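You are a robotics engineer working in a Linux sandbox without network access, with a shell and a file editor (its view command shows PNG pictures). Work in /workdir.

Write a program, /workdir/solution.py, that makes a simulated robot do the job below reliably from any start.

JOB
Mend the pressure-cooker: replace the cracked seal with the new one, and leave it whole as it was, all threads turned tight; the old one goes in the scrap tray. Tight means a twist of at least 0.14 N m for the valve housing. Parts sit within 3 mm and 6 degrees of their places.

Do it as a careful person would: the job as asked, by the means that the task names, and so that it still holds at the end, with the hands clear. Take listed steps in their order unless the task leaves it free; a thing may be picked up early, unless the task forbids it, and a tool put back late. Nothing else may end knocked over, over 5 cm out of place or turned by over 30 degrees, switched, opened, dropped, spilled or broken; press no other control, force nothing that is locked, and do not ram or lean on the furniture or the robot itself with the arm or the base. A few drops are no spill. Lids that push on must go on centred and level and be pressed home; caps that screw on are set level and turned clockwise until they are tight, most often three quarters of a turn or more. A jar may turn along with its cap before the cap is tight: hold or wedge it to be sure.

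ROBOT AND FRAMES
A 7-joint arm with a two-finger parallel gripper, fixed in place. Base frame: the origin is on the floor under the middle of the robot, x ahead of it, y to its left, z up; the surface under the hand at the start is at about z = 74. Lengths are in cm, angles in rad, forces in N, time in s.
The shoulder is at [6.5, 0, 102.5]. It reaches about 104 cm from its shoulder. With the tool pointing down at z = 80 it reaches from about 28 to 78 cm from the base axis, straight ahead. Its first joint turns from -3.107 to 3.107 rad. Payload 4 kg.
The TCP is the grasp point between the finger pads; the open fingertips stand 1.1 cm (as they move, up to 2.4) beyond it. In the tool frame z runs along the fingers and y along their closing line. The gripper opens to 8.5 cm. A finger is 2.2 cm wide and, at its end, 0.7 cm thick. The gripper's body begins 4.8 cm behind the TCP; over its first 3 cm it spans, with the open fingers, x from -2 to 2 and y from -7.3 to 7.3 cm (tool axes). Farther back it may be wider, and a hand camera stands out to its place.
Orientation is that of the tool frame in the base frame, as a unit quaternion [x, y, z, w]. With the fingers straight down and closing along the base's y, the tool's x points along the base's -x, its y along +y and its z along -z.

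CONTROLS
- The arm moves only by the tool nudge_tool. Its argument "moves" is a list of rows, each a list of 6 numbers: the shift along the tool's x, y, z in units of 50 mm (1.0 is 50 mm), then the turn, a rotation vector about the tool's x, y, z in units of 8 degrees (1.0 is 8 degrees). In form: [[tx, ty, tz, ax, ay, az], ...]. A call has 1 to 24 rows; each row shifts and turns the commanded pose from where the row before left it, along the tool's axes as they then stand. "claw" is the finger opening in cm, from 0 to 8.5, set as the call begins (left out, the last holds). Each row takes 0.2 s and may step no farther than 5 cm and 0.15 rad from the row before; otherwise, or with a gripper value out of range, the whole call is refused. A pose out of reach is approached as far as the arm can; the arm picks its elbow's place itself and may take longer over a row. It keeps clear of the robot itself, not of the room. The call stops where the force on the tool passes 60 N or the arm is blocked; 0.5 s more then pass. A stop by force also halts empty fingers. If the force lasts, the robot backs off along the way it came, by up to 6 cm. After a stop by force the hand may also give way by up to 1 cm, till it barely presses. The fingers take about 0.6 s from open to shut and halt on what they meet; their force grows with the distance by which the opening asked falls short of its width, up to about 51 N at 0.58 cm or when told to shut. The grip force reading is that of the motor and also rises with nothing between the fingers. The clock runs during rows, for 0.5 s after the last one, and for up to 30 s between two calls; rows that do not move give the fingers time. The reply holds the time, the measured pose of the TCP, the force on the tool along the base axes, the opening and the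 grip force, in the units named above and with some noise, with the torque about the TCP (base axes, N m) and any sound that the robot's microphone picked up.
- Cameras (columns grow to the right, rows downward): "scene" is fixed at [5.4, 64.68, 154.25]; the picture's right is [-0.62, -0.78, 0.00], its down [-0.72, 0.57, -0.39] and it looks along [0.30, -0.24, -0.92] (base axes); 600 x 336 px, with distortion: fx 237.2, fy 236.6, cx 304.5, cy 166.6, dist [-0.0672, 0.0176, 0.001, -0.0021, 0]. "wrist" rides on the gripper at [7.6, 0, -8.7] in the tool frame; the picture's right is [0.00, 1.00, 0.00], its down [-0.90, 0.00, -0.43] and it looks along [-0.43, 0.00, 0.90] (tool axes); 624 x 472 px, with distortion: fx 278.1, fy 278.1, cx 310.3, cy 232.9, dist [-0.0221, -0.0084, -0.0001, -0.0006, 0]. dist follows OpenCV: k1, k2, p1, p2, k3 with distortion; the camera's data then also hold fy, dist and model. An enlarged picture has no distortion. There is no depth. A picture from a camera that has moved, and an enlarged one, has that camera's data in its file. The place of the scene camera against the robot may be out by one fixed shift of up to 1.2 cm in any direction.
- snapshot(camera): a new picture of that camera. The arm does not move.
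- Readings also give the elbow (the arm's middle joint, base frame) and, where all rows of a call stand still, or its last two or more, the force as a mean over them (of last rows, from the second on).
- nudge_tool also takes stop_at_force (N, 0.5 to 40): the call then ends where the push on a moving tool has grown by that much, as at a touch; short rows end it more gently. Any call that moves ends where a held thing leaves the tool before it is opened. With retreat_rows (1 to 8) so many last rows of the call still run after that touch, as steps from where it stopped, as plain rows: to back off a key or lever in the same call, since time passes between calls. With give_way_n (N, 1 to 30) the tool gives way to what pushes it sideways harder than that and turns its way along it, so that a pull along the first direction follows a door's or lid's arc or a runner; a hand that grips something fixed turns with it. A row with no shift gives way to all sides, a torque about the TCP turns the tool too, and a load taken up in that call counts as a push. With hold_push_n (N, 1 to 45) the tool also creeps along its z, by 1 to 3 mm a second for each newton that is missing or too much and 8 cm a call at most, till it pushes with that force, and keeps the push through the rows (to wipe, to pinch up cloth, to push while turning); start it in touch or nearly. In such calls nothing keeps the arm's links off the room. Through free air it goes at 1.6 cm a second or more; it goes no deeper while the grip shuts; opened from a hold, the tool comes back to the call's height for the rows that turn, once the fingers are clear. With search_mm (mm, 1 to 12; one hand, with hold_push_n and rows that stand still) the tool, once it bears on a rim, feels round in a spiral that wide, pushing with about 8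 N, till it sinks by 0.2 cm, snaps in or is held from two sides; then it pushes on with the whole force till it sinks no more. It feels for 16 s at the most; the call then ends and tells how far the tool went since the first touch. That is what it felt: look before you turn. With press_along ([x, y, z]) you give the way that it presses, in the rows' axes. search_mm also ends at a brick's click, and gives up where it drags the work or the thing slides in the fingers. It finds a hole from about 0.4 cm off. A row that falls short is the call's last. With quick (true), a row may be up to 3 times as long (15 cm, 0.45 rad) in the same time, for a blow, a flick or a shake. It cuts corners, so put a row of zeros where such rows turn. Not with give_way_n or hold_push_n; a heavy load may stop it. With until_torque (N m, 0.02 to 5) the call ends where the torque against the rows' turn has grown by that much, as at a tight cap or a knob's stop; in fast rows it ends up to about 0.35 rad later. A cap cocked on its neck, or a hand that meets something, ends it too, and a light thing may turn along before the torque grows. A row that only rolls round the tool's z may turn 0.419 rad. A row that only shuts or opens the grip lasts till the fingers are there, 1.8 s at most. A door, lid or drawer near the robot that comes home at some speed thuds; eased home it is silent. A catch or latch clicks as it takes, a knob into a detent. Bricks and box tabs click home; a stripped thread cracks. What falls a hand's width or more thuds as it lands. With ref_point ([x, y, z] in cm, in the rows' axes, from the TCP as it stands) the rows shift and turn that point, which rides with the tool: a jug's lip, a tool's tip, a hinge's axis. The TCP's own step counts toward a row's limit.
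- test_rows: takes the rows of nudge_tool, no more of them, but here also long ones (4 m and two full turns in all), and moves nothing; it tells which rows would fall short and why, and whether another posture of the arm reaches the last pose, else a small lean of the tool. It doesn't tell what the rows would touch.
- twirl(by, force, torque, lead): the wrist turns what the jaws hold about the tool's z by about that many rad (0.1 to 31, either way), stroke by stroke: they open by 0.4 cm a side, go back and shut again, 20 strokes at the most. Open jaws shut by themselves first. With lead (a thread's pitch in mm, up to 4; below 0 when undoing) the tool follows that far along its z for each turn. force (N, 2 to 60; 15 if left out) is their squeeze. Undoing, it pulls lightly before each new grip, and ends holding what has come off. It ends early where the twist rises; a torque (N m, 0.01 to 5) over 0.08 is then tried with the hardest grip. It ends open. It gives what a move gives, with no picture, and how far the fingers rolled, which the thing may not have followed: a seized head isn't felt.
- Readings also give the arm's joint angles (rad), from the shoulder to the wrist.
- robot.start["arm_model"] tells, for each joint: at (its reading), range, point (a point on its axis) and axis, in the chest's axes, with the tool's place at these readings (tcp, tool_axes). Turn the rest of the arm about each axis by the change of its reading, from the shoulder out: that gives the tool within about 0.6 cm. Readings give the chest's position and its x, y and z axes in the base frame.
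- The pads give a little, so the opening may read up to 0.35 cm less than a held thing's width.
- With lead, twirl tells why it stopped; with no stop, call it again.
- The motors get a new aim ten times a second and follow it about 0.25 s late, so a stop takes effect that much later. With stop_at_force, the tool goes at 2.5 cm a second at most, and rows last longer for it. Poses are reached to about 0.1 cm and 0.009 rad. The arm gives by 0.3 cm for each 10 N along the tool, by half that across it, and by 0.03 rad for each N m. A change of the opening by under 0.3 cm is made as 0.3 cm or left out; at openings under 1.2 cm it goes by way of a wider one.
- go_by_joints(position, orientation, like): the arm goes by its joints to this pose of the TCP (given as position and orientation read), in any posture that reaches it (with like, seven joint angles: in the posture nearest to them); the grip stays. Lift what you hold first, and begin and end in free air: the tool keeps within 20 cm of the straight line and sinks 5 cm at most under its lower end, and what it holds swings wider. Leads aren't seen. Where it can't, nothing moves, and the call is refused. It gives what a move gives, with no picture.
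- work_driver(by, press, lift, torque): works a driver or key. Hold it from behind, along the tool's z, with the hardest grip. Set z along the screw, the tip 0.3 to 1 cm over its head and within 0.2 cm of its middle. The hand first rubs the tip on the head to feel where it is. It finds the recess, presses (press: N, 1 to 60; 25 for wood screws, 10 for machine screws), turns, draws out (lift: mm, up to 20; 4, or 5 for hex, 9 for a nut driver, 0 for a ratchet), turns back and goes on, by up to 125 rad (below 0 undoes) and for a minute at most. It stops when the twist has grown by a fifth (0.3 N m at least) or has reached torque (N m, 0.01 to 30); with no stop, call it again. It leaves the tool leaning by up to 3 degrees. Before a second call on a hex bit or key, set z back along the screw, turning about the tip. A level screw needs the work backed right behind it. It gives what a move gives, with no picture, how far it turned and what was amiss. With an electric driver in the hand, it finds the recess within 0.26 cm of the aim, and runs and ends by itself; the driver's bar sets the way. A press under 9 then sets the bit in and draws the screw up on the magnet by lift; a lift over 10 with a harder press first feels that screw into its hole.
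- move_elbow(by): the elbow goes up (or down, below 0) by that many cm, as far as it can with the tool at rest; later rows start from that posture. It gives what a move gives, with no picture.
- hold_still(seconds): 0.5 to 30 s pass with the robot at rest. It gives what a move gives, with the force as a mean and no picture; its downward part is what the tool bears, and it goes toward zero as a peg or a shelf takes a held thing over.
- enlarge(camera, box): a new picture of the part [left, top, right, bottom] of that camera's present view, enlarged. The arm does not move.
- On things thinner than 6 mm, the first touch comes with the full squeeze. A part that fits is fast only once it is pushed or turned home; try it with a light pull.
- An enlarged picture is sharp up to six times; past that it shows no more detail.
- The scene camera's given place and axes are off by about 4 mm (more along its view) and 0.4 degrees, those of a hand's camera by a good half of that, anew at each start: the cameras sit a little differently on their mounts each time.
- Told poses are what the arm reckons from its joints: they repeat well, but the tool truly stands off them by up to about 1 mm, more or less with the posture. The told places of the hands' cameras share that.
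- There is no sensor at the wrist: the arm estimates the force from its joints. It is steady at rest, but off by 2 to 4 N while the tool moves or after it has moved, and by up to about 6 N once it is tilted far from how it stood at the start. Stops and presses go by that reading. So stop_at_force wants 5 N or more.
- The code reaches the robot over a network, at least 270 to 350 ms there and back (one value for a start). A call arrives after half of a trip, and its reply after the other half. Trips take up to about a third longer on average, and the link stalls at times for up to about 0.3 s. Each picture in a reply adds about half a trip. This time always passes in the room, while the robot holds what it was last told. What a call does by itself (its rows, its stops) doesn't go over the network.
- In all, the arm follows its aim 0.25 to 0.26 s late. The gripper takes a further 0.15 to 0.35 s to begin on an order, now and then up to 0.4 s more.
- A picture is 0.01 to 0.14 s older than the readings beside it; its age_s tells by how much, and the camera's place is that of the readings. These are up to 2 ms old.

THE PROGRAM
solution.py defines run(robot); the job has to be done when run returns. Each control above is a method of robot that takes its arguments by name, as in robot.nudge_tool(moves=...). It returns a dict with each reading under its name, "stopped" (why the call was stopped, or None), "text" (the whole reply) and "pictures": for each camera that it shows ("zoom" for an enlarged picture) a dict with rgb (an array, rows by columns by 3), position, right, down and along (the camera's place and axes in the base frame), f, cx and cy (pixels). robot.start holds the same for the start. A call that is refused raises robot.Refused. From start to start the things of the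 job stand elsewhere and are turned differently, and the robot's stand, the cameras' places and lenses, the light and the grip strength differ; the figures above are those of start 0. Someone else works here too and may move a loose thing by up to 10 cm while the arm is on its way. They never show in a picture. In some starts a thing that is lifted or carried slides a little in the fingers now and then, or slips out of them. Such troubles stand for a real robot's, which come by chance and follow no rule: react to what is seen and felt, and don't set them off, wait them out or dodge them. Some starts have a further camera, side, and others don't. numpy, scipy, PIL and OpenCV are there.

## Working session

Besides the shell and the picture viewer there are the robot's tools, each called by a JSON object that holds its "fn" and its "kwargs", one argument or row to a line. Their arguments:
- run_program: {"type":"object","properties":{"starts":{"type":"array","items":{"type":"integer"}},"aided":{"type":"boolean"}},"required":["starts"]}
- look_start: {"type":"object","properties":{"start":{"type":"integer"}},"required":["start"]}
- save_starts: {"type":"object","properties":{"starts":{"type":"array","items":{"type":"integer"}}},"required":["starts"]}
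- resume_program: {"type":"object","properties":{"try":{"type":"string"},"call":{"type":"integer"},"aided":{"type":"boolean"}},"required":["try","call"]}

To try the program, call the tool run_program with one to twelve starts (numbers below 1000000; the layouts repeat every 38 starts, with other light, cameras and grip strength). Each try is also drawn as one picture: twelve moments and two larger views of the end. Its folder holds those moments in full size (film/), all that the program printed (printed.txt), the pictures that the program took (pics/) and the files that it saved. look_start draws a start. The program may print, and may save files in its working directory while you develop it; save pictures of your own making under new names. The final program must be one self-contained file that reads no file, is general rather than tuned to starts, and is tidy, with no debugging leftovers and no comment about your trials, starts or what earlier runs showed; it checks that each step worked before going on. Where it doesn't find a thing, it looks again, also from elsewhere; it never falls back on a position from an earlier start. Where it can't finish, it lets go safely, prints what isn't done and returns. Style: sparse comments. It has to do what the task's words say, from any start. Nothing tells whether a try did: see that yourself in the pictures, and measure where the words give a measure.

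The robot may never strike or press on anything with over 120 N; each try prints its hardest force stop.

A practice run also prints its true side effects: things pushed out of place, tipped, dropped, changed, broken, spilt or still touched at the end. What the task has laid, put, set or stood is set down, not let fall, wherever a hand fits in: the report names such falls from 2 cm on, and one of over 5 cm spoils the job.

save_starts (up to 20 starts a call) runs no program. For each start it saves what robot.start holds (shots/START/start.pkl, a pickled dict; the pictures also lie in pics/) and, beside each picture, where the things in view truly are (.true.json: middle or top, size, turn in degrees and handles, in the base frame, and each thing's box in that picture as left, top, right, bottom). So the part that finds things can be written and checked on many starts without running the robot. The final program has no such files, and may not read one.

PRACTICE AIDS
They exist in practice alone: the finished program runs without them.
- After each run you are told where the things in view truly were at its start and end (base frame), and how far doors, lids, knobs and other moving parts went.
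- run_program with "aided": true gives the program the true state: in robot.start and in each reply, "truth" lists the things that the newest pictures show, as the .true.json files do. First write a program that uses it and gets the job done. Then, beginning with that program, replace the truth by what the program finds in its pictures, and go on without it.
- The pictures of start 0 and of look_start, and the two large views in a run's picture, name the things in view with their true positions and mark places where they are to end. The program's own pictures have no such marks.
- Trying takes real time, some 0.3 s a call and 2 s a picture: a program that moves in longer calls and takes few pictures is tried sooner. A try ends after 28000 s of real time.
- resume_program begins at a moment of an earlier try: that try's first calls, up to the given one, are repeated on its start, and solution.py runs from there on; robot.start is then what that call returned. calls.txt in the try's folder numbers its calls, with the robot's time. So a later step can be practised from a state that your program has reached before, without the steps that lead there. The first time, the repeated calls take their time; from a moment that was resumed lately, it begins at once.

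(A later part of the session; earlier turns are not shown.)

View /workdir/dev/m.png

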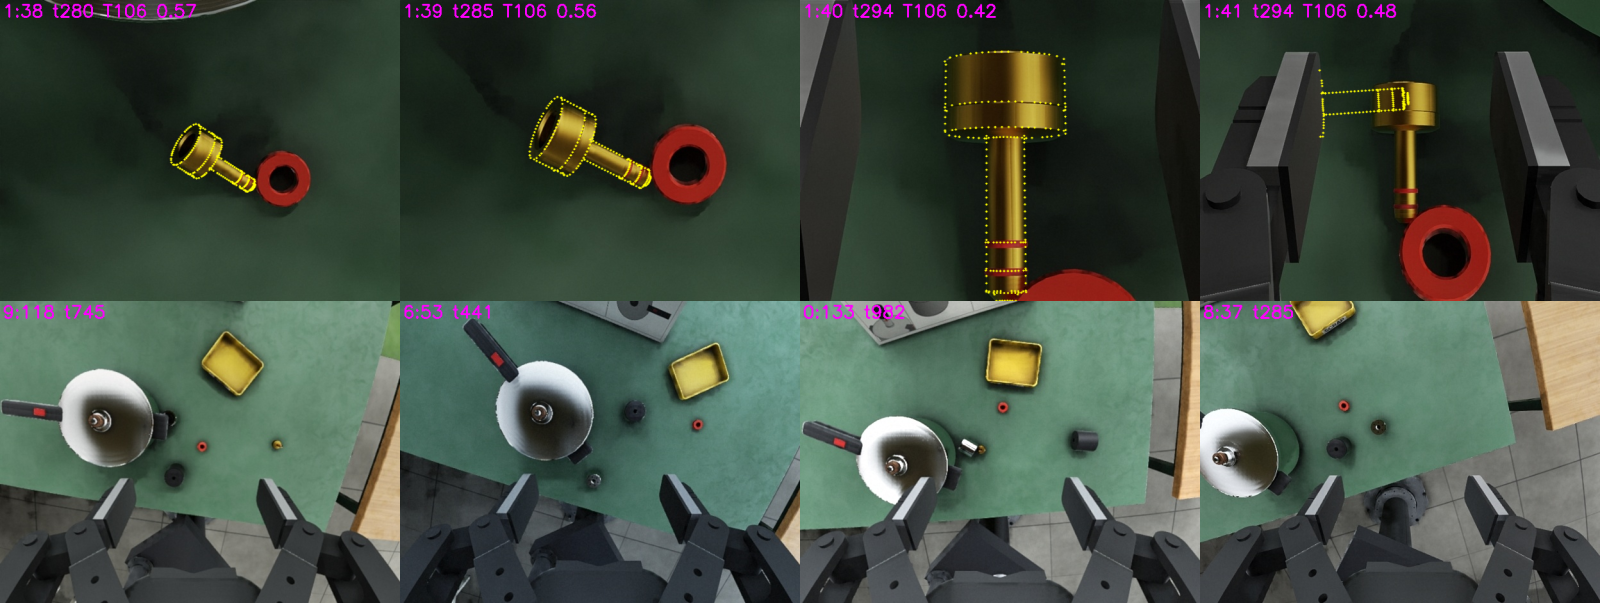

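```bash
cd /workdir/dev; wc -l arm.py see.py parts.py eyes.py job.py hook.py; cat mk.sh dv.sh sm.sh
```

```text
  233 arm.py
  217 see.py
  121 parts.py
  163 eyes.py
  655 job.py
   75 hook.py
 1464 total
#!/bin/bash
cd /workdir/dev; cat "$@" > /workdir/solution.py
#!/bin/bash
cd /workdir/dev; ./mk.sh arm.py see.py parts.py eyes.py job.py hook.py "$@"; python3 -m pyflakes ../solution.py 2>/dev/null | head; python3 -c "import ast;ast.parse(open('/workdir/solution.py').read())"
#!/bin/bash
# sm.sh prefix : troubles and end time per run
for d in /workdir/runs/$1_start*; do echo "$(basename $d): $(grep -E '^## ' $d/log.txt | sed 's/^## //; s/TROUBLE in //' | cut -c1-110 | tr '\n' ';')"; done
```

```bash
cd /workdir/dev; cat arm.py see.py
```

```text
"""Replaces the seal in a pressure-cooker's valve. Lengths are in cm."""
from collections import namedtuple

import cv2
import numpy as np
from scipy import ndimage
from scipy.spatial.transform import Rotation

UP = np.array([0.0, 0.0, 1.0])
TABLE = 74.0
UPPER_ARM, FOREARM, WRIST = 42.1, 31.4, 30.95
STRETCH = 72.3           # comfortable shoulder-to-wrist distance
FOLDED = 23.6            # least such distance
SIDE = 1.15              # bearing beyond which a raised arm comes near the camera mast
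LEANS = (-0.55, 1.05)    # how far the hand can lean close above the table
STILL = [0.0] * 6


class Trouble(Exception):
    """A step did not work; the state has to be looked at again."""


def unit(v):
    return np.asarray(v, float) / np.linalg.norm(v)


def wrap(angle):
    return (angle + np.pi) % (2 * np.pi) - np.pi


def at(xy, z):
    return np.array([xy[0], xy[1], z], float)


def apart(a, b):
    """Distance on the level."""
    return np.hypot(a[..., 0] - b[0], a[..., 1] - b[1])


def grid(span, step):
    x, y = np.meshgrid(*[np.arange(-span, span + step / 2, step)] * 2, indexing="ij")
    return np.stack([x, y, 0 * x], -1)


def circle(radius, count=24):
    angle = np.arange(count) * 2 * np.pi / count
    return radius * np.column_stack([np.cos(angle), np.sin(angle), 0 * angle])


def heading(angle):
    return np.array([np.cos(angle), np.sin(angle), 0.0])


def direction(v):
    return np.arctan2(v[..., 1], v[..., 0])


def turn_by(rotvec):
    return Rotation.from_rotvec(rotvec).as_matrix()


def turned(R0, R1):
    return np.arccos(np.clip((np.trace(R0.T @ R1) - 1) / 2, -1, 1))


def swing(a, b):
    """Rotation vector of the shortest turn from direction a to direction b."""
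    axis = np.cross(a, b)
    sine = np.linalg.norm(axis)
    return axis * np.arctan2(sine, a @ b) / max(sine, 1e-9)


def tip_reach(gap):
    """How far the fingertips stand beyond the TCP at this opening."""
    return np.sqrt(5.715 ** 2 - (gap / 2 - 0.52) ** 2) - 3.3


class Arm:
    def __init__(self, robot):
        self.robot = robot
        self.state = robot.start
        self.shoulder = np.array(robot.start["chest position"]) + [6.0, 0.0, 0.0]
        self.heard = ""
        self.hold = None

    def call(self, control, **args):
        try:
            reply = getattr(self.robot, control)(**args)
        except self.robot.Refused as refusal:
            raise Trouble(f"{control} was refused: {refusal}") from None
        if "position" in reply:
            self.state = reply
        self.heard += "".join(line for line in reply["text"].splitlines() if line.startswith("heard"))
        if self.hold and "left the tool" in (reply.get("stopped") or ""):
            raise Trouble(f"the {self.hold.part.name} has slipped out")
        return reply

    @property
    def p(self):
        return np.array(self.state["position"], float)

    @property
    def R(self):
        return Rotation.from_quat(self.state["orientation"]).as_matrix()

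    @property
    def gap(self):
        return self.state["finger_gap"]

    def bearing(self, p):
        return direction(p - self.shoulder)

    def stretch(self, p, R):
        return np.linalg.norm(p - WRIST * R[:, 2] - self.shoulder)

    def reaches(self, p, R, limit=STRETCH):
        """Whether the wrist is near enough and, with the elbow up, not bent too far."""
        wrist = p - WRIST * R[:, 2] - self.shoulder
        span = np.linalg.norm(wrist)
        if span > limit or np.hypot(*wrist[:2]) < FOLDED:
            return False
        dip = np.arccos(np.clip((FOREARM ** 2 + span ** 2 - UPPER_ARM ** 2) / (2 * FOREARM * span), -1, 1))
        slope = np.arcsin(wrist[2] / span) - dip
        return (np.cos(slope) * heading(direction(wrist)) + np.sin(slope) * UP) @ R[:, 2] > np.cos(1.93)

    def lean_out(self, p, R, limit=STRETCH):
        """R, leaned away from the robot as far as reaching p demands."""
        axis = heading(self.bearing(p) - np.pi / 2)
        for lean in np.arange(0, 1.1, 0.004):
            leaned = turn_by(axis * lean) @ R
            if self.reaches(p, leaned, limit):
                return leaned
        return R

    def facing(self, p, roll=0.0, lean=0.0):
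        """Fingers down, leaned toward the camera's side, which at roll 0 is away from the robot."""
        yaw = self.bearing(p) + roll
        return np.column_stack([heading(yaw), heading(yaw - np.pi / 2), -UP]) @ turn_by([0, lean, 0])

    def split(self, p, R):
        """An orientation as its tilt from straight down and its roll."""
        tilt = swing(-UP, R[:, 2])
        return tilt, wrap(direction(turn_by(-tilt) @ R[:, 0]) - self.bearing(p))

    def roll_now(self):
        return self.split(self.p, self.R)[1]

    def rows(self, poses, step):
        rows, p0, R0 = [], self.p, self.R
        for p1, R1 in poses:
            turn = Rotation.from_matrix(R0.T @ R1).as_rotvec()
            n = int(max(np.linalg.norm(p1 - p0) / step, np.linalg.norm(turn) / 0.145)) + 1
            for i in range(n):
                shift = (R0 @ turn_by(turn * i / n)).T @ (p1 - p0) / n
                rows.append([float(v) for v in (*shift / 5, *turn / n / np.radians(8))])
            p0, R0 = p1, R1
        return rows

    def nudge(self, rows, **options):
        for i in range(0, len(rows), 24):
            reply = self.call("nudge_tool", moves=rows[i:i + 24], **options)
            if reply["stopped"] or "out of reach" in reply["text"]:
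                break
        return reply

    def line(self, p, R=None, step=2.0, **options):
        return self.nudge(self.rows([(p, self.R if R is None else R)], step), **options)

    def settle(self, p, R, within=0.06, tries=4):
        """The joints move in small steps, so the last fraction of a millimetre takes a few goes."""
        for _ in range(tries):
            miss = p - self.p
            tilt = np.linalg.norm(swing(self.R[:, 2], R[:, 2]))
            if np.hypot(*miss[:2]) < within and abs(miss[2]) < 2 * within and tilt < 0.008:
                return
            gain = 1.0 if np.linalg.norm(miss) > 0.2 else 0.6
            self.line(self.p + gain * miss, R if tilt > 0.004 else self.R, step=1.0)

    def travel(self, p, R, **options):
        """Go through free air, leaning on the way where the reach demands it."""
        p0 = self.p
        (tilt0, roll0), (tilt1, roll1) = self.split(p0, self.R), self.split(p, R)
        limit = max(STRETCH, self.stretch(p0, self.R), self.stretch(p, R)) + 0.02
        sweep = abs(roll1 - roll0) + np.linalg.norm(tilt1 - tilt0)
        count = int(max(np.linalg.norm(p - p0) / 3.0, sweep / 0.125)) + 1
        poses = []
        for s in np.linspace(0, 1, count + 1)[1:]:
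            point = p0 + s * (p - p0)
            between = turn_by(tilt0 + s * (tilt1 - tilt0)) @ self.facing(point, roll0 + s * (roll1 - roll0))
            poses.append((point, self.lean_out(point, between, limit)))
        reply = self.nudge(self.rows(poses, 4.8), **options)
        if reply["stopped"] or np.linalg.norm(self.p - p) > 1.5:
            raise Trouble("the arm met something" if reply["stopped"] else "the arm fell short")

    def swing_to(self, p, R):
        """By the joints, ending with the elbow up."""
        self.call("go_by_joints", position=p.tolist(), orientation=Rotation.from_matrix(R).as_quat().tolist(),
                  like=[float(self.bearing(p)), 0.3, 0.0, 1.4, 0.0, 1.2, 0.0])
        if np.linalg.norm(self.p - p) > 1.5:
            raise Trouble("the arm did not arrive")

    def rise(self, z):
        """Straight up. After a hard press it takes more than one go."""
        p = at(self.p, z)
        for _ in range(3):
            if self.p[2] > z - 0.4:
                return
            self.line(p, self.lean_out(p, self.R, max(STRETCH + 0.7, self.stretch(self.p, self.R))))
        if self.p[2] < z - 1.0:
            raise Trouble("the hand does not come up")

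    def grip(self, gap):
        self.nudge([STILL], claw=gap)

    def holding(self):
        """Whether something is between the fingers. The grip can slacken for a moment."""
        for _ in range(2):
            if self.gap > 0.3 and self.state["grasp_force"] < 2.5:
                self.nudge([STILL] * 2)
        return self.gap > 0.3 and self.state["grasp_force"] >= 2.5

    def burden(self):
        return -self.nudge([STILL] * 3)["mean force"][2]

    def roll(self, angle, rate=0.24, lead=0.0, **options):
        """Turn about the tool's z (clockwise from above if positive), following a thread's lead."""
        n = int(abs(angle) / rate) + 1
        turn = [0.0] * 5 + [float(angle / n / np.radians(8))]
        rows = [turn] * n
        if lead:
            rows.insert(n // 2, [0.0, 0.0, float(lead * angle / (2 * np.pi) / 5), 0.0, 0.0, 0.0])
        return self.nudge(rows, **options)



class View:
    """A picture with its camera."""

    def __init__(self, picture):
        self.rgb = np.ascontiguousarray(picture["rgb"], np.uint8)
        self.eye = np.array(picture["position"], float)
        self.axes = np.array([picture[k] for k in ("right", "down", "along")], float)
        self.focal = np.array([picture["f"], picture.get("fy", picture["f"])], float)
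        self.middle = np.array([picture["cx"], picture["cy"]], float)
        self.dist = picture.get("dist")
        self.size = np.array(self.rgb.shape[1::-1])
        self.fields = {}
        self.blockers = []    # tests for points inside things that stand in the way

    def project(self, points):
        local = (points - self.eye) @ self.axes.T
        xy = local[..., :2] / np.maximum(local[..., 2:], 1e-3)
        if self.dist is not None:
            k1, k2, p1, p2, k3 = self.dist
            x, y = xy[..., 0], xy[..., 1]
            r2 = np.minimum(x * x + y * y, 3.0)
            scale = 1 + r2 * (k1 + r2 * (k2 + r2 * k3))
            bend = np.where(r2 < 3.0, 1.0, 0.0)
            xy = np.stack([x * scale + bend * (2 * p1 * x * y + p2 * (r2 + 2 * x * x)),
                           y * scale + bend * (2 * p2 * x * y + p1 * (r2 + 2 * y * y))], -1)
        return self.middle + self.focal * xy

    def sample(self, image, pixels):
        flat = np.clip(pixels, -9, 9999).astype(np.float32).reshape(-1, pixels.shape[-2], 2)
        return cv2.remap(image, flat, None, cv2.INTER_LINEAR).reshape(pixels.shape[:-1] + image.shape[2:])

    def shows(self, points):
        pixels = self.project(points)
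        return np.all((pixels > 2) & (pixels < self.size - 3), -1)

    def colours(self, points):
        return self.sample(self.rgb, self.project(points))

    def hues(self, points):
        colours = self.colours(points)
        return cv2.cvtColor(colours.reshape(-1, 1, 3), cv2.COLOR_RGB2HSV).reshape(colours.shape).astype(float)

    def pixels_per_cm(self, point):
        return self.focal[0] / max((point - self.eye) @ self.axes[2], 1.0)

    def field(self, level):
        """Edge directions as doubled angles, made independent of contrast."""
        if level not in self.fields:
            image = self.rgb.astype(np.float32)
            for _ in range(level):
                image = cv2.pyrDown(image)
            image = cv2.GaussianBlur(image, (0, 0), 0.7 if level else 1.0)
            gx, gy = (cv2.Scharr(image, -1, *d, scale=1 / 32) for d in ((1, 0), (0, 1)))
            xx, yy, xy = (gx * gx).sum(-1), (gy * gy).sum(-1), (gx * gy).sum(-1)
            energy = cv2.GaussianBlur(xx + yy, (0, 0), 2.0)
            floor = 3 * np.percentile(energy, 30) + 0.6 * 2 ** level
            field = np.dstack([xx - yy, 2 * xy]) / (0.5 * (energy + xx + yy) + floor)[..., None]
            self.fields[level] = cv2.GaussianBlur(field.astype(np.float32), (0, 0), 0.6)
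        return self.fields[level]

    def edge_match(self, points, tangents, grain):
        """Per point, about 1 where the picture has an edge along the tangent; grain is in cm."""
        density = self.pixels_per_cm(points.reshape(-1, 3)[::97].mean(0))
        level = int(np.clip(np.round(np.log2(density * grain)), 0, 4))
        pixels = self.project(points)
        dx, dy = np.moveaxis(self.project(points + 0.01 * tangents) - pixels, -1, 0)
        found = self.sample(self.field(level), pixels / 2 ** level)
        return (found[..., 0] * (dy * dy - dx * dx) - found[..., 1] * 2 * dx * dy) / (dx * dx + dy * dy + 1e-12)


class Pose:
    """Where a turned part is: the middle of its foot and its axis."""

    def __init__(self, foot, axis=UP, score=0.0):
        self.foot, self.axis, self.score = np.array(foot, float), unit(axis), score

    def point(self, height):
        return self.foot + height * self.axis

    def flipped(self, height):
        return Pose(self.point(height), -self.axis)

    @property
    def tilt(self):
        return np.arccos(np.clip(self.axis[2], -1, 1))


class Shape:
    """A solid of revolution, given as rings (inner radius, outer radius, from, to) and the rims that show."""

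    def __init__(self, rings, rims, glossy=False):
        self.rings, self.rims, self.glossy = np.array(rings, float), np.array(rims, float), glossy
        self.radius, self.height = self.rings[:, 1].max(), self.rings[:, 3].max()

    def carrying(self, other, height):
        return Shape([*self.rings, *(other.rings + [0, 0, height, height])],
                     [*self.rims, *(other.rims + [0, height])])

    def holds(self, pose, points, skin=0.04):
        h = (points - pose.foot) @ pose.axis
        r = np.linalg.norm(points - pose.foot - h[..., None] * pose.axis, axis=-1)
        inside = np.zeros(h.shape, bool)
        for r0, r1, h0, h1 in self.rings:
            inside |= (r >= r0 + skin * (r0 > 0)) & (r < r1 - skin) & (h > h0 + 0.01) & (h < h1 - 0.01)
        return inside

    def skin(self):
        """The same solid with rims all over its walls and tops."""
        walls = [(r1, h) for _, r1, h0, h1 in self.rings for h in np.arange(h0, h1, 0.04)]
        tops = [(r, h1) for r0, r1, _, h1 in self.rings for r in np.arange(r0 + 0.04, r1, 0.04)]
        return Shape(self.rings, walls + tops)

    def hull(self, pose, margin=0.0):
        turn = turn_by(swing(UP, pose.axis * np.sign(pose.axis[2] + 1e-9)))
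        return np.concatenate([pose.point(h) + circle(r + margin) @ turn.T
                               for _, r, h0, h1 in self.rings for h in (h0, h1)])

    def outline(self, pose, view, count):
        """Points and tangents of the edges that the view can show."""
        sight = view.eye - pose.foot
        side = unit(np.cross(pose.axis, sight) + 1e-9)
        front = np.cross(side, pose.axis)
        spacing = (2 * np.pi * np.sqrt(self.rims[:, 0] * self.radius).sum() + 2 * self.height) / count
        points, tangents = [], []
        for r, h in self.rims:
            n = int(2 * np.pi * np.sqrt(r * self.radius) / spacing) + 2
            angle = (np.arange(n)[:, None] + 0.5) * 2 * np.pi / n
            points.append(pose.point(h) + r * (np.cos(angle) * front + np.sin(angle) * side))
            tangents.append(np.cos(angle) * side - np.sin(angle) * front)
        for _, r, h0, h1 in self.rings:
            h = np.arange(h0 + spacing / 2, h1, spacing)[:, None]
            cosine = r / max(sight @ front, 1e-6)
            angles = [np.arccos(cosine), -np.arccos(cosine)] if cosine < 0.8 else []
            if self.glossy and abs(pose.axis[2]) < 0.5:
                angles += [-0.35, 0.0, 0.35]    # lying, it mirrors the room in stripes
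            for angle in angles:
                points.append(pose.point(h) + r * (np.cos(angle) * front + np.sin(angle) * side))
                tangents.append(0 * h + pose.axis)
        points, tangents = np.concatenate(points), np.concatenate(tangents)
        rays = (view.eye - points) / np.linalg.norm(view.eye - points, axis=1, keepdims=True)
        run = np.cumsum(np.linalg.norm(np.cross(tangents, rays), axis=1))
        even = np.diff(np.round(run), prepend=0) > 0    # foreshortened edges get fewer points
        points, tangents, rays = points[even], tangents[even], rays[even]
        way = points + np.geomspace(0.08, 7.0, 26)[:, None, None] * rays
        covered = self.holds(pose, way)
        for blocker in view.blockers:
            covered |= blocker(way)
        seen = ~covered.any(0)
        return points[seen], tangents[seen]


def scan(view, shape, pose, shifts, grain):
    """How well the shape fits the picture at each of these shifts from the pose."""
    points, tangents = shape.outline(pose, view, 140)
    if len(points) < 8:
        return np.zeros(len(shifts))
    return np.concatenate([view.edge_match(points + shifts[i:i + 2000, None], tangents, grain).mean(1)
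                           for i in range(0, len(shifts), 2000)])


def refine(view, shape, pose, slack, grains=(0.08, 0.04, 0.02)):
    """Best fit near a pose. Each row of slack is a shift and a turn by which the pose may well be off."""
    rng, slack = np.random.default_rng(0), np.array(slack, float)
    pivot, n = pose.point(shape.height / 2), len(slack)
    mean, cover = np.zeros(n), np.eye(n)

    def moved(step):
        turn = turn_by(step[3:])
        return Pose(pivot + step[:3] + turn @ (pose.foot - pivot), turn @ pose.axis)

    best = pose
    for grain in grains:
        points, tangents = shape.outline(best, view, 300)
        if len(points) < 20:
            return Pose(pose.foot, pose.axis)
        now = mean @ slack
        back = turn_by(now[3:])
        points, tangents = (points - pivot - now[:3]) @ back, tangents @ back
        for _ in range(6):
            tries = mean + rng.standard_normal((160, n)) @ np.linalg.cholesky(cover + 1e-9 * np.eye(n)).T
            tries[0] = mean
            steps = tries @ slack
            turns = turn_by(steps[:, 3:]).transpose(0, 2, 1)
            scores = view.edge_match(points @ turns + pivot + steps[:, None, :3], tangents @ turns, grain).mean(1)
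            top = np.argsort(0.004 * (tries ** 2).sum(1) - scores)[:20]
            weights = np.log(21 / np.arange(1, 21))
            weights /= weights.sum()
            off = tries[top] - mean
            cover = 0.15 * cover + 0.85 * (weights * off.T) @ off
            mean = mean + weights @ off
        best = moved(mean @ slack)
        best.score = scores[top[0]]
        cover = 2 * cover
    return best


def leeway(across, up=0.0, tilt=0.0, yaw=0.0):
    return [row for row in np.diag([across, across, up, tilt, tilt, yaw]) if row.any()]


def best_fit(view, shape, guesses, span, slack):
    """Search round each guess, then refine the likeliest places."""
    step = max(0.1, 3.5 / view.pixels_per_cm(guesses[0].foot), span / 25)
    shifts, peaks = grid(span, step).reshape(-1, 3), []
    for guess in guesses:
        scores = scan(view, shape, guess, shifts, 0.8 * step)
        for _ in range(3):
            i = scores.argmax()
            peaks.append(Pose(guess.foot + shifts[i], guess.axis, scores[i]))
            scores[apart(shifts, shifts[i]) < 2.5 * step] = -1
    peaks.sort(key=lambda peak: -peak.score)
    peaks = peaks[:2 + len(guesses) // 3] + guesses[:1]
    fits = [refine(view, shape, peak, slack) for peak in peaks]
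    # A pose that shows few edges fits easily, so what counts is how much edge is explained.
    return max(fits, key=lambda fit: (fit.score - 0.3) * len(shape.outline(fit, view, 300)[0]))
```

```bash
cd /workdir/dev; cat parts.py eyes.py
```

```text
Grip = namedtuple("Grip", "p R width opening ready crowded")    # ready: fit for going straight onto the valve
Tray = namedtuple("Tray", "middle corners")


def standoff(R):
    """From a grip to where the hand hovers before it."""
    return 6 * unit(UP - 0.5 * R[:, 2])


def endwise(axis):
    """Whether a part with this axis in the tool frame is gripped by its ends."""
    return abs(axis[1]) > 0.7


class Part:
    """A loose part of the valve: its shape, its place on the valve and how it is gripped."""

    def __init__(self, name, shape, seat, waist, width, bite, floor, opening, claw=0.0, sag=0.0):
        self.name, self.shape = name, shape
        self.seat = seat                        # height of its foot when fitted
        self.waist, self.width = waist, width   # where it is gripped when it stands
        self.bite, self.floor = bite, floor     # fingertips beyond the waist, and at least above the foot
        self.opening, self.claw = opening, claw
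        self.sag = sag                          # how far its axis can slope when it lies

    def middle(self, pose):
        return pose.point(self.shape.height / 2)

    def rests(self, floor, ways):
        """The poses in which it can rest above this point: standing, upside down, or lying along one of the ways."""
        shape, poses = self.shape, [Pose(floor)]
        if self in (HOUSING, HOOD):
            poses.append(poses[0].flipped(shape.height))
        for sag in {0.0, self.sag}:
            poses += [Pose(floor + (shape.radius + 1.13 * sag) * UP - way * shape.height / 2,
                           way * np.cos(sag) - UP * np.sin(sag)) for way in ways]
        return poses

    def nearest_rest(self, pose, floor):
        rests = self.rests(at(self.middle(pose), floor), [heading(direction(pose.axis))])
        return max(rests, key=lambda rest: rest.axis @ pose.axis)

    def stance(self, axis):
        """Held with this axis in the tool frame: the lean for setting it down, and the quarter turns still lacking."""
        if endwise(axis):
            return 0.0, 2
        upright = np.arctan2(axis[0], -axis[2])
        if self.shape is RING:
            upright = wrap(2 * upright - 0.5) / 2 + 0.25
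        for quarters in (0, 1, -1, 2):
            lean = wrap(upright + quarters * np.pi / 2)
            if LEANS[0] - 0.3 < lean < LEANS[1] + 0.3:
                return lean, abs(quarters)

    def pinch(self, pose, R, support, corner):
        """The TCP and the width for a grip whose fingertip corners stay off the support."""
        x, z = np.meshgrid(np.linspace(-0.7, 0.7, 29), np.arange(0.1, 2.0, 0.02))

        def spare(height, up):
            return height + x * up[0] + z * up[2] - corner * abs(up[0])

        if pose.tilt < 0.6:
            waist, width, floor = self.waist, self.width, self.floor
            cost = np.abs(z - self.bite)
        elif endwise(pose.axis @ R):
            waist, width, floor = self.shape.height / 2, self.shape.height, 0.15
            cost = np.abs(z - max(2.6 - self.shape.radius, 0.3))
        else:
            _, radius, low, high = self.shape.rings[0]
            waist, width, floor = (low + high) / 2, 2 * radius, 0.15
            lean, lacking = self.stance(pose.axis @ R)
            lean = np.clip(lean, *LEANS)
            later = spare((radius if lacking == 1 else waist) - floor, [np.sin(lean), 0.0, -np.cos(lean)])
            cost = np.abs(z - 1.2) - 2 * np.minimum(later, 0)
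        centre = pose.point(waist)
        cost += 0.6 * x ** 2 - 20 * np.minimum(spare(centre[2] - support - floor, R[2]), 0)
        return centre + R @ [x.flat[cost.argmin()], 0.0, z.flat[cost.argmin()] - tip_reach(width)], width


RING = Shape([(0.62, 1.29, 0.05, 0.8), (0.66, 1.2, 0.8, 0.9)],
             [(1.32, 0.1), (1.315, 0.82), (1.24, 0.93), (0.66, 0.82), (0.645, 0.12)])
OLD_SEAL = Part("cracked seal", RING, seat=88.1, waist=0.49, width=2.55, bite=1.0, floor=0.08, opening=4.2)
NEW_SEAL = Part("new seal", RING, seat=88.1, waist=0.49, width=2.3, bite=1.0, floor=0.06, opening=4.2, claw=2.2)
PLUNGER = Part("plunger", Shape(
    [(0, 1.09, 0, 1.28), (0, 0.34, 1.28, 3.95), (0, 0.2, 3.95, 4.1)],
    [(1.11, 0), (1.12, 0.86), (1.11, 1.29), (0.35, 1.39), (0.36, 3.16), (0.355, 3.62), (0.35, 3.97), (0.19, 4.12)],
    glossy=True),
    seat=89.0, waist=2.85, width=0.68, bite=1.26, floor=1.5, opening=3.0, sag=0.274)
HOUSING = Part("housing", Shape(
    [(0, 1.98, 0, 3.55), (0.45, 1.93, 3.55, 3.85), (0.6, 1.9, 3.85, 4.0)],
    [(1.51, 0.1), (2.0, 0), (2.02, 3.68), (1.965, 4.02), (0.6, 4.02), (0.48, 3.88)], glossy=True),
    seat=87.1, waist=2.45, width=3.93, bite=1.58, floor=0.5, opening=6.0)
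HOOD = Part("hood", Shape(
    [(0, 2.68, 0, 5.1), (0.5, 2.56, 5.1, 5.3)],
    [(2.45, 0.08), (2.69, 0.1), (2.69, 5.08), (2.585, 5.3), (0.515, 5.42)], glossy=True),
    seat=86.53, waist=3.45, width=5.3, bite=1.85, floor=1.0, opening=8.0)
FITTING_ORDER = (NEW_SEAL, PLUNGER, HOUSING, HOOD)

SPIGOT_FOOT, SPIGOT_TOP = 87.0, 89.5
SPIGOT = Shape([(0, 2.2, 0, 0.08), (0, 1.45, 0.08, 1.0), (0, 0.5, 1.0, 2.3), (0, 0.42, 2.3, 2.5)],
               [(2.32, 0.03), (2.21, 0.11), (1.515, 1.03), (1.25, 1.1), (0.61, 2.37), (0.445, 2.53), (0.29, 2.58)])
LID = Shape([(0, 10.6, -0.3, 0)], [(10.7, 0)])
LID_PROFILE = ([0, 3, 10.7], [87.0, 86.9, 85.7])
TRAY_FLOOR, LID_RIM = 74.4, 85.5
THREAD_START, PITCH, STROKE = 87.7, 0.2, 4.6

CLEAR = 95.0      # carried things stay above the valve
TALLEST = 102.0   # and here above everything
GOOD = 0.5        # least score of a true fit
HAND = np.array([*((x, y, z) for x in (-2.8, 2.8) for y in (-8, -4.5, 4.5, 8) for z in (-4.5, -8)),
                 *((x, y, z) for x in (6, 10) for y in (-4.5, 0, 4.5) for z in (-7, -10.5)),
                 *(rim - back * UP for rim in circle(5.5, 8) for back in (13, 19, 25))], float)


def valve_shape(parts):
    shape = SPIGOT
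    for part in parts:
        shape = shape.carrying(part.shape, part.seat - SPIGOT_FOOT)
    return shape


class Eyes:
    """The hand camera."""

    def __init__(self, arm):
        self.arm = arm
        self.lens = View(arm.state["pictures"]["wrist"])    # in the tool frame
        self.lens.eye, self.lens.axes = (self.lens.eye - arm.p) @ arm.R, self.lens.axes @ arm.R
        self.shift = np.zeros(3)                            # its true place less the told one

    def placed(self, picture):
        view, gap = View(picture), self.arm.gap
        view.R = view.axes.T @ self.lens.axes
        view.p = view.eye - view.R @ self.lens.eye
        view.eye += view.R @ self.shift

        def in_fingers(points):
            x, y, z = np.moveaxis((points - view.p) @ view.R, -1, 0)
            out, back = np.abs(y) - gap / 2, tip_reach(gap) - 0.2 - z
            return (np.abs(x) < 1.15) & (out > 0) & (back > 0) & (out < np.where(back < 3.7, 0.85, 3.0))

        view.blockers.append(in_fingers)
        return view

    def picture(self):
        return self.placed(self.arm.call("snapshot", camera="wrist")["pictures"]["wrist"])

    def zoom(self, points):
        pixels, size = self.lens.project((points - self.arm.p) @ self.arm.R), self.lens.size
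        low, high = np.clip(pixels.min(0), 0, size), np.clip(pixels.max(0), 0, size)
        extent = np.floor(size * np.clip(((high - low + 8) / size).max(), 0.17, 1.0))
        corner = np.floor(np.clip((low + high - extent) / 2, 0, size - extent))
        box = [int(v) for v in (*corner, *(corner + extent))]
        return self.placed(self.arm.call("enlarge", camera="wrist", box=box)["pictures"]["zoom"])

    def vantage(self, point, distance):
        """A tool pose from which this point shows clear of the fingers."""
        ray = self.lens.eye + distance * unit([-0.14, 0.0, 1.0])
        for lean in np.arange(0, 1.0, 0.02):
            R = self.arm.facing(point, lean=lean)
            p = point - R @ ray
            if self.arm.reaches(p, R):
                break
        return p, R


class Hold:
    """A part in the fingers; foot and axis are in the tool frame."""

    def __init__(self, part, pose, eyes):
        arm = eyes.arm
        self.part, self.eyes, self.slide = part, eyes, 0.0
        self.endwise = endwise(pose.axis @ arm.R)
        self.axis = unit(pose.axis @ arm.R * ([0, 1, 0] if self.endwise else [1, 0, 1]))
        self.foot = (part.middle(pose) - arm.p) @ arm.R * [1, 0, 1] - self.axis * part.shape.height / 2
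        view = self.look()
        points = (part.shape.skin().outline(self.pose(view.p, view.R), view, 4000)[0] - view.p) @ view.R
        self.points = points[np.abs(points[:, 1]) < 0.4 * arm.gap]
        self.marks = self.edges(view, self.points)

    def pose(self, p, R):
        pose = Pose(p + R @ (self.foot + [0, 0, self.slide]), R @ self.axis)
        return pose.flipped(RING.height) if self.part.shape is RING and pose.axis[2] < 0 else pose

    def look(self):
        arm = self.eyes.arm
        return self.eyes.zoom(self.part.shape.hull(Pose(arm.p + arm.R @ self.foot, arm.R @ self.axis), 0.9))

    @staticmethod
    def edges(view, points):
        return view.sample(view.field(1), view.project(view.p + points @ view.R.T) / 2)

    def follow(self):
        """Measure how far the part has slid along the fingers. False if it no longer looks as it did."""
        slides = np.arange(-1.2, 2.0, 0.03)
        now = self.edges(self.look(), self.points + slides[:, None, None] * UP)
        match = (now * self.marks).sum((1, 2)) / np.sqrt((now ** 2).sum((1, 2)) * (self.marks ** 2).sum() + 1e-9)
        best = np.argmax(match - 0.03 * np.abs(slides - self.slide))
        if match[best] < 0.36:
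            return False
        self.slide = slides[best]
        return True

    def lowest(self, R):
        """Height of the lowest point of part and fingers against the TCP."""
        tips = np.array([[x, 0.0, tip_reach(self.eyes.arm.gap)] for x in (-1.1, 1.1)]) @ R.T
        return min(self.part.shape.hull(self.pose(np.zeros(3), R))[:, 2].min(), tips[:, 2].min())


class Room:
    """What the pictures tell about the table: whatever lies before bare table in one of them is free."""

    def __init__(self):
        self.views = []
        self.depth = np.zeros((221, 221))

    def add(self, view, cooker):
        near = np.concatenate([at(cooker, TABLE) + circle(r, 60) for r in (15, 18, 21, 24, 27)])
        hues = view.hues(near)[view.shows(near)]
        hues = hues[hues[:, 1] > 40]
        view.bare = np.zeros(view.rgb.shape[:2], np.uint8)
        if len(hues) > 20:
            hue, colour, light = np.median(hues, 0)
            hsv = cv2.cvtColor(cv2.blur(view.rgb, (3, 3)), cv2.COLOR_RGB2HSV)
            view.bare = cv2.inRange(hsv, (hue - 15, 0.55 * colour, 0.3 * light), (hue + 15, 255, 255))
        self.views.append(view)
        bare = ndimage.binary_opening(self.free(TABLE * UP + grid(110, 1.0)), iterations=2)
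        if bare.any():
            table = cv2.fillConvexPoly(np.uint8(bare), cv2.convexHull(cv2.findNonZero(np.uint8(bare))), 1)
            self.depth = ndimage.distance_transform_edt(table)

    def inland(self, points):
        """How far these points are from the table's edge."""
        x, y = np.moveaxis(np.clip(points[..., :2] + 110.5, 0, 220).astype(int), -1, 0)
        return self.depth[x, y]

    def covered(self, points):
        """Whether something hides the table under these points."""
        return (self.inland(points) > 0) & ~self.free(points * [1, 1, 0] + TABLE * UP)

    def free(self, points):
        return np.any([view.sample(view.bare, view.project(points)) > 200 for view in self.views], 0)

    def oddments(self, view, near, known):
        """Places of small things that stand out from the table in this view, the likeliest first."""
        cells, mask = at(near, TABLE + 1) + grid(60, 0.4), view.bare.copy()
        for hull in known:
            cv2.fillConvexPoly(mask, cv2.convexHull(view.project(hull).astype(np.int32)), 255)
        bare = view.sample(mask, view.project(cells)) > 200
        disc = cv2.getStructuringElement(cv2.MORPH_ELLIPSE, (21, 21))
        small = cv2.morphologyEx(np.uint8(~bare), cv2.MORPH_TOPHAT, disc)
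        labels, count = ndimage.label(ndimage.binary_opening(small, np.ones((3, 3))))
        found = []
        for label in range(1, count + 1):
            blob = labels == label
            around = bare[ndimage.binary_dilation(blob, iterations=3) & ~blob].mean()
            if blob.sum() > 12 and around > 0.3:
                middle = cells[blob].mean(0)
                found.append((apart(middle, near) - 40 * around, label, middle))
        return [middle for _, _, middle in sorted(found)]


def spot_lid(views, shoulder):
    places = at(shoulder, LID_RIM) + grid(85, 0.7).reshape(-1, 3)
    places = places[np.abs(apart(places, shoulder) - 55) < 30]
    scores = sum(np.maximum(scan(view, LID, Pose(places[0]), places - places[0], 0.4), 0) ** 2 for view in views)
    return Pose(places[scores.argmax()], score=np.sqrt(scores.max()))


def spot_tray(view):
    """The yellow tray, and whether all of it shows."""
    cells = at(view.eye, TABLE + 2.3) + grid(70, 0.4)
    hue, colour, light = np.moveaxis(view.hues(cells), -1, 0)
    labels, _ = ndimage.label(ndimage.binary_closing((np.abs(hue - 26) < 9) & (colour > 100) & (light > 60)))
    sizes = np.bincount(labels.ravel()) * 0.4 ** 2
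    for label in np.argsort(np.abs(sizes - 130))[:4]:
        if label and 35 < sizes[label] < 220:
            box = cv2.minAreaRect(np.float32(cells[labels == label][:, :2]))
            middle, sides, _ = box
            if max(sides) < 17:
                return Tray(at(middle, TRAY_FLOOR), cv2.boxPoints(box)), min(sides) > 8.8 and max(sides) > 11.8
    return None, False
```

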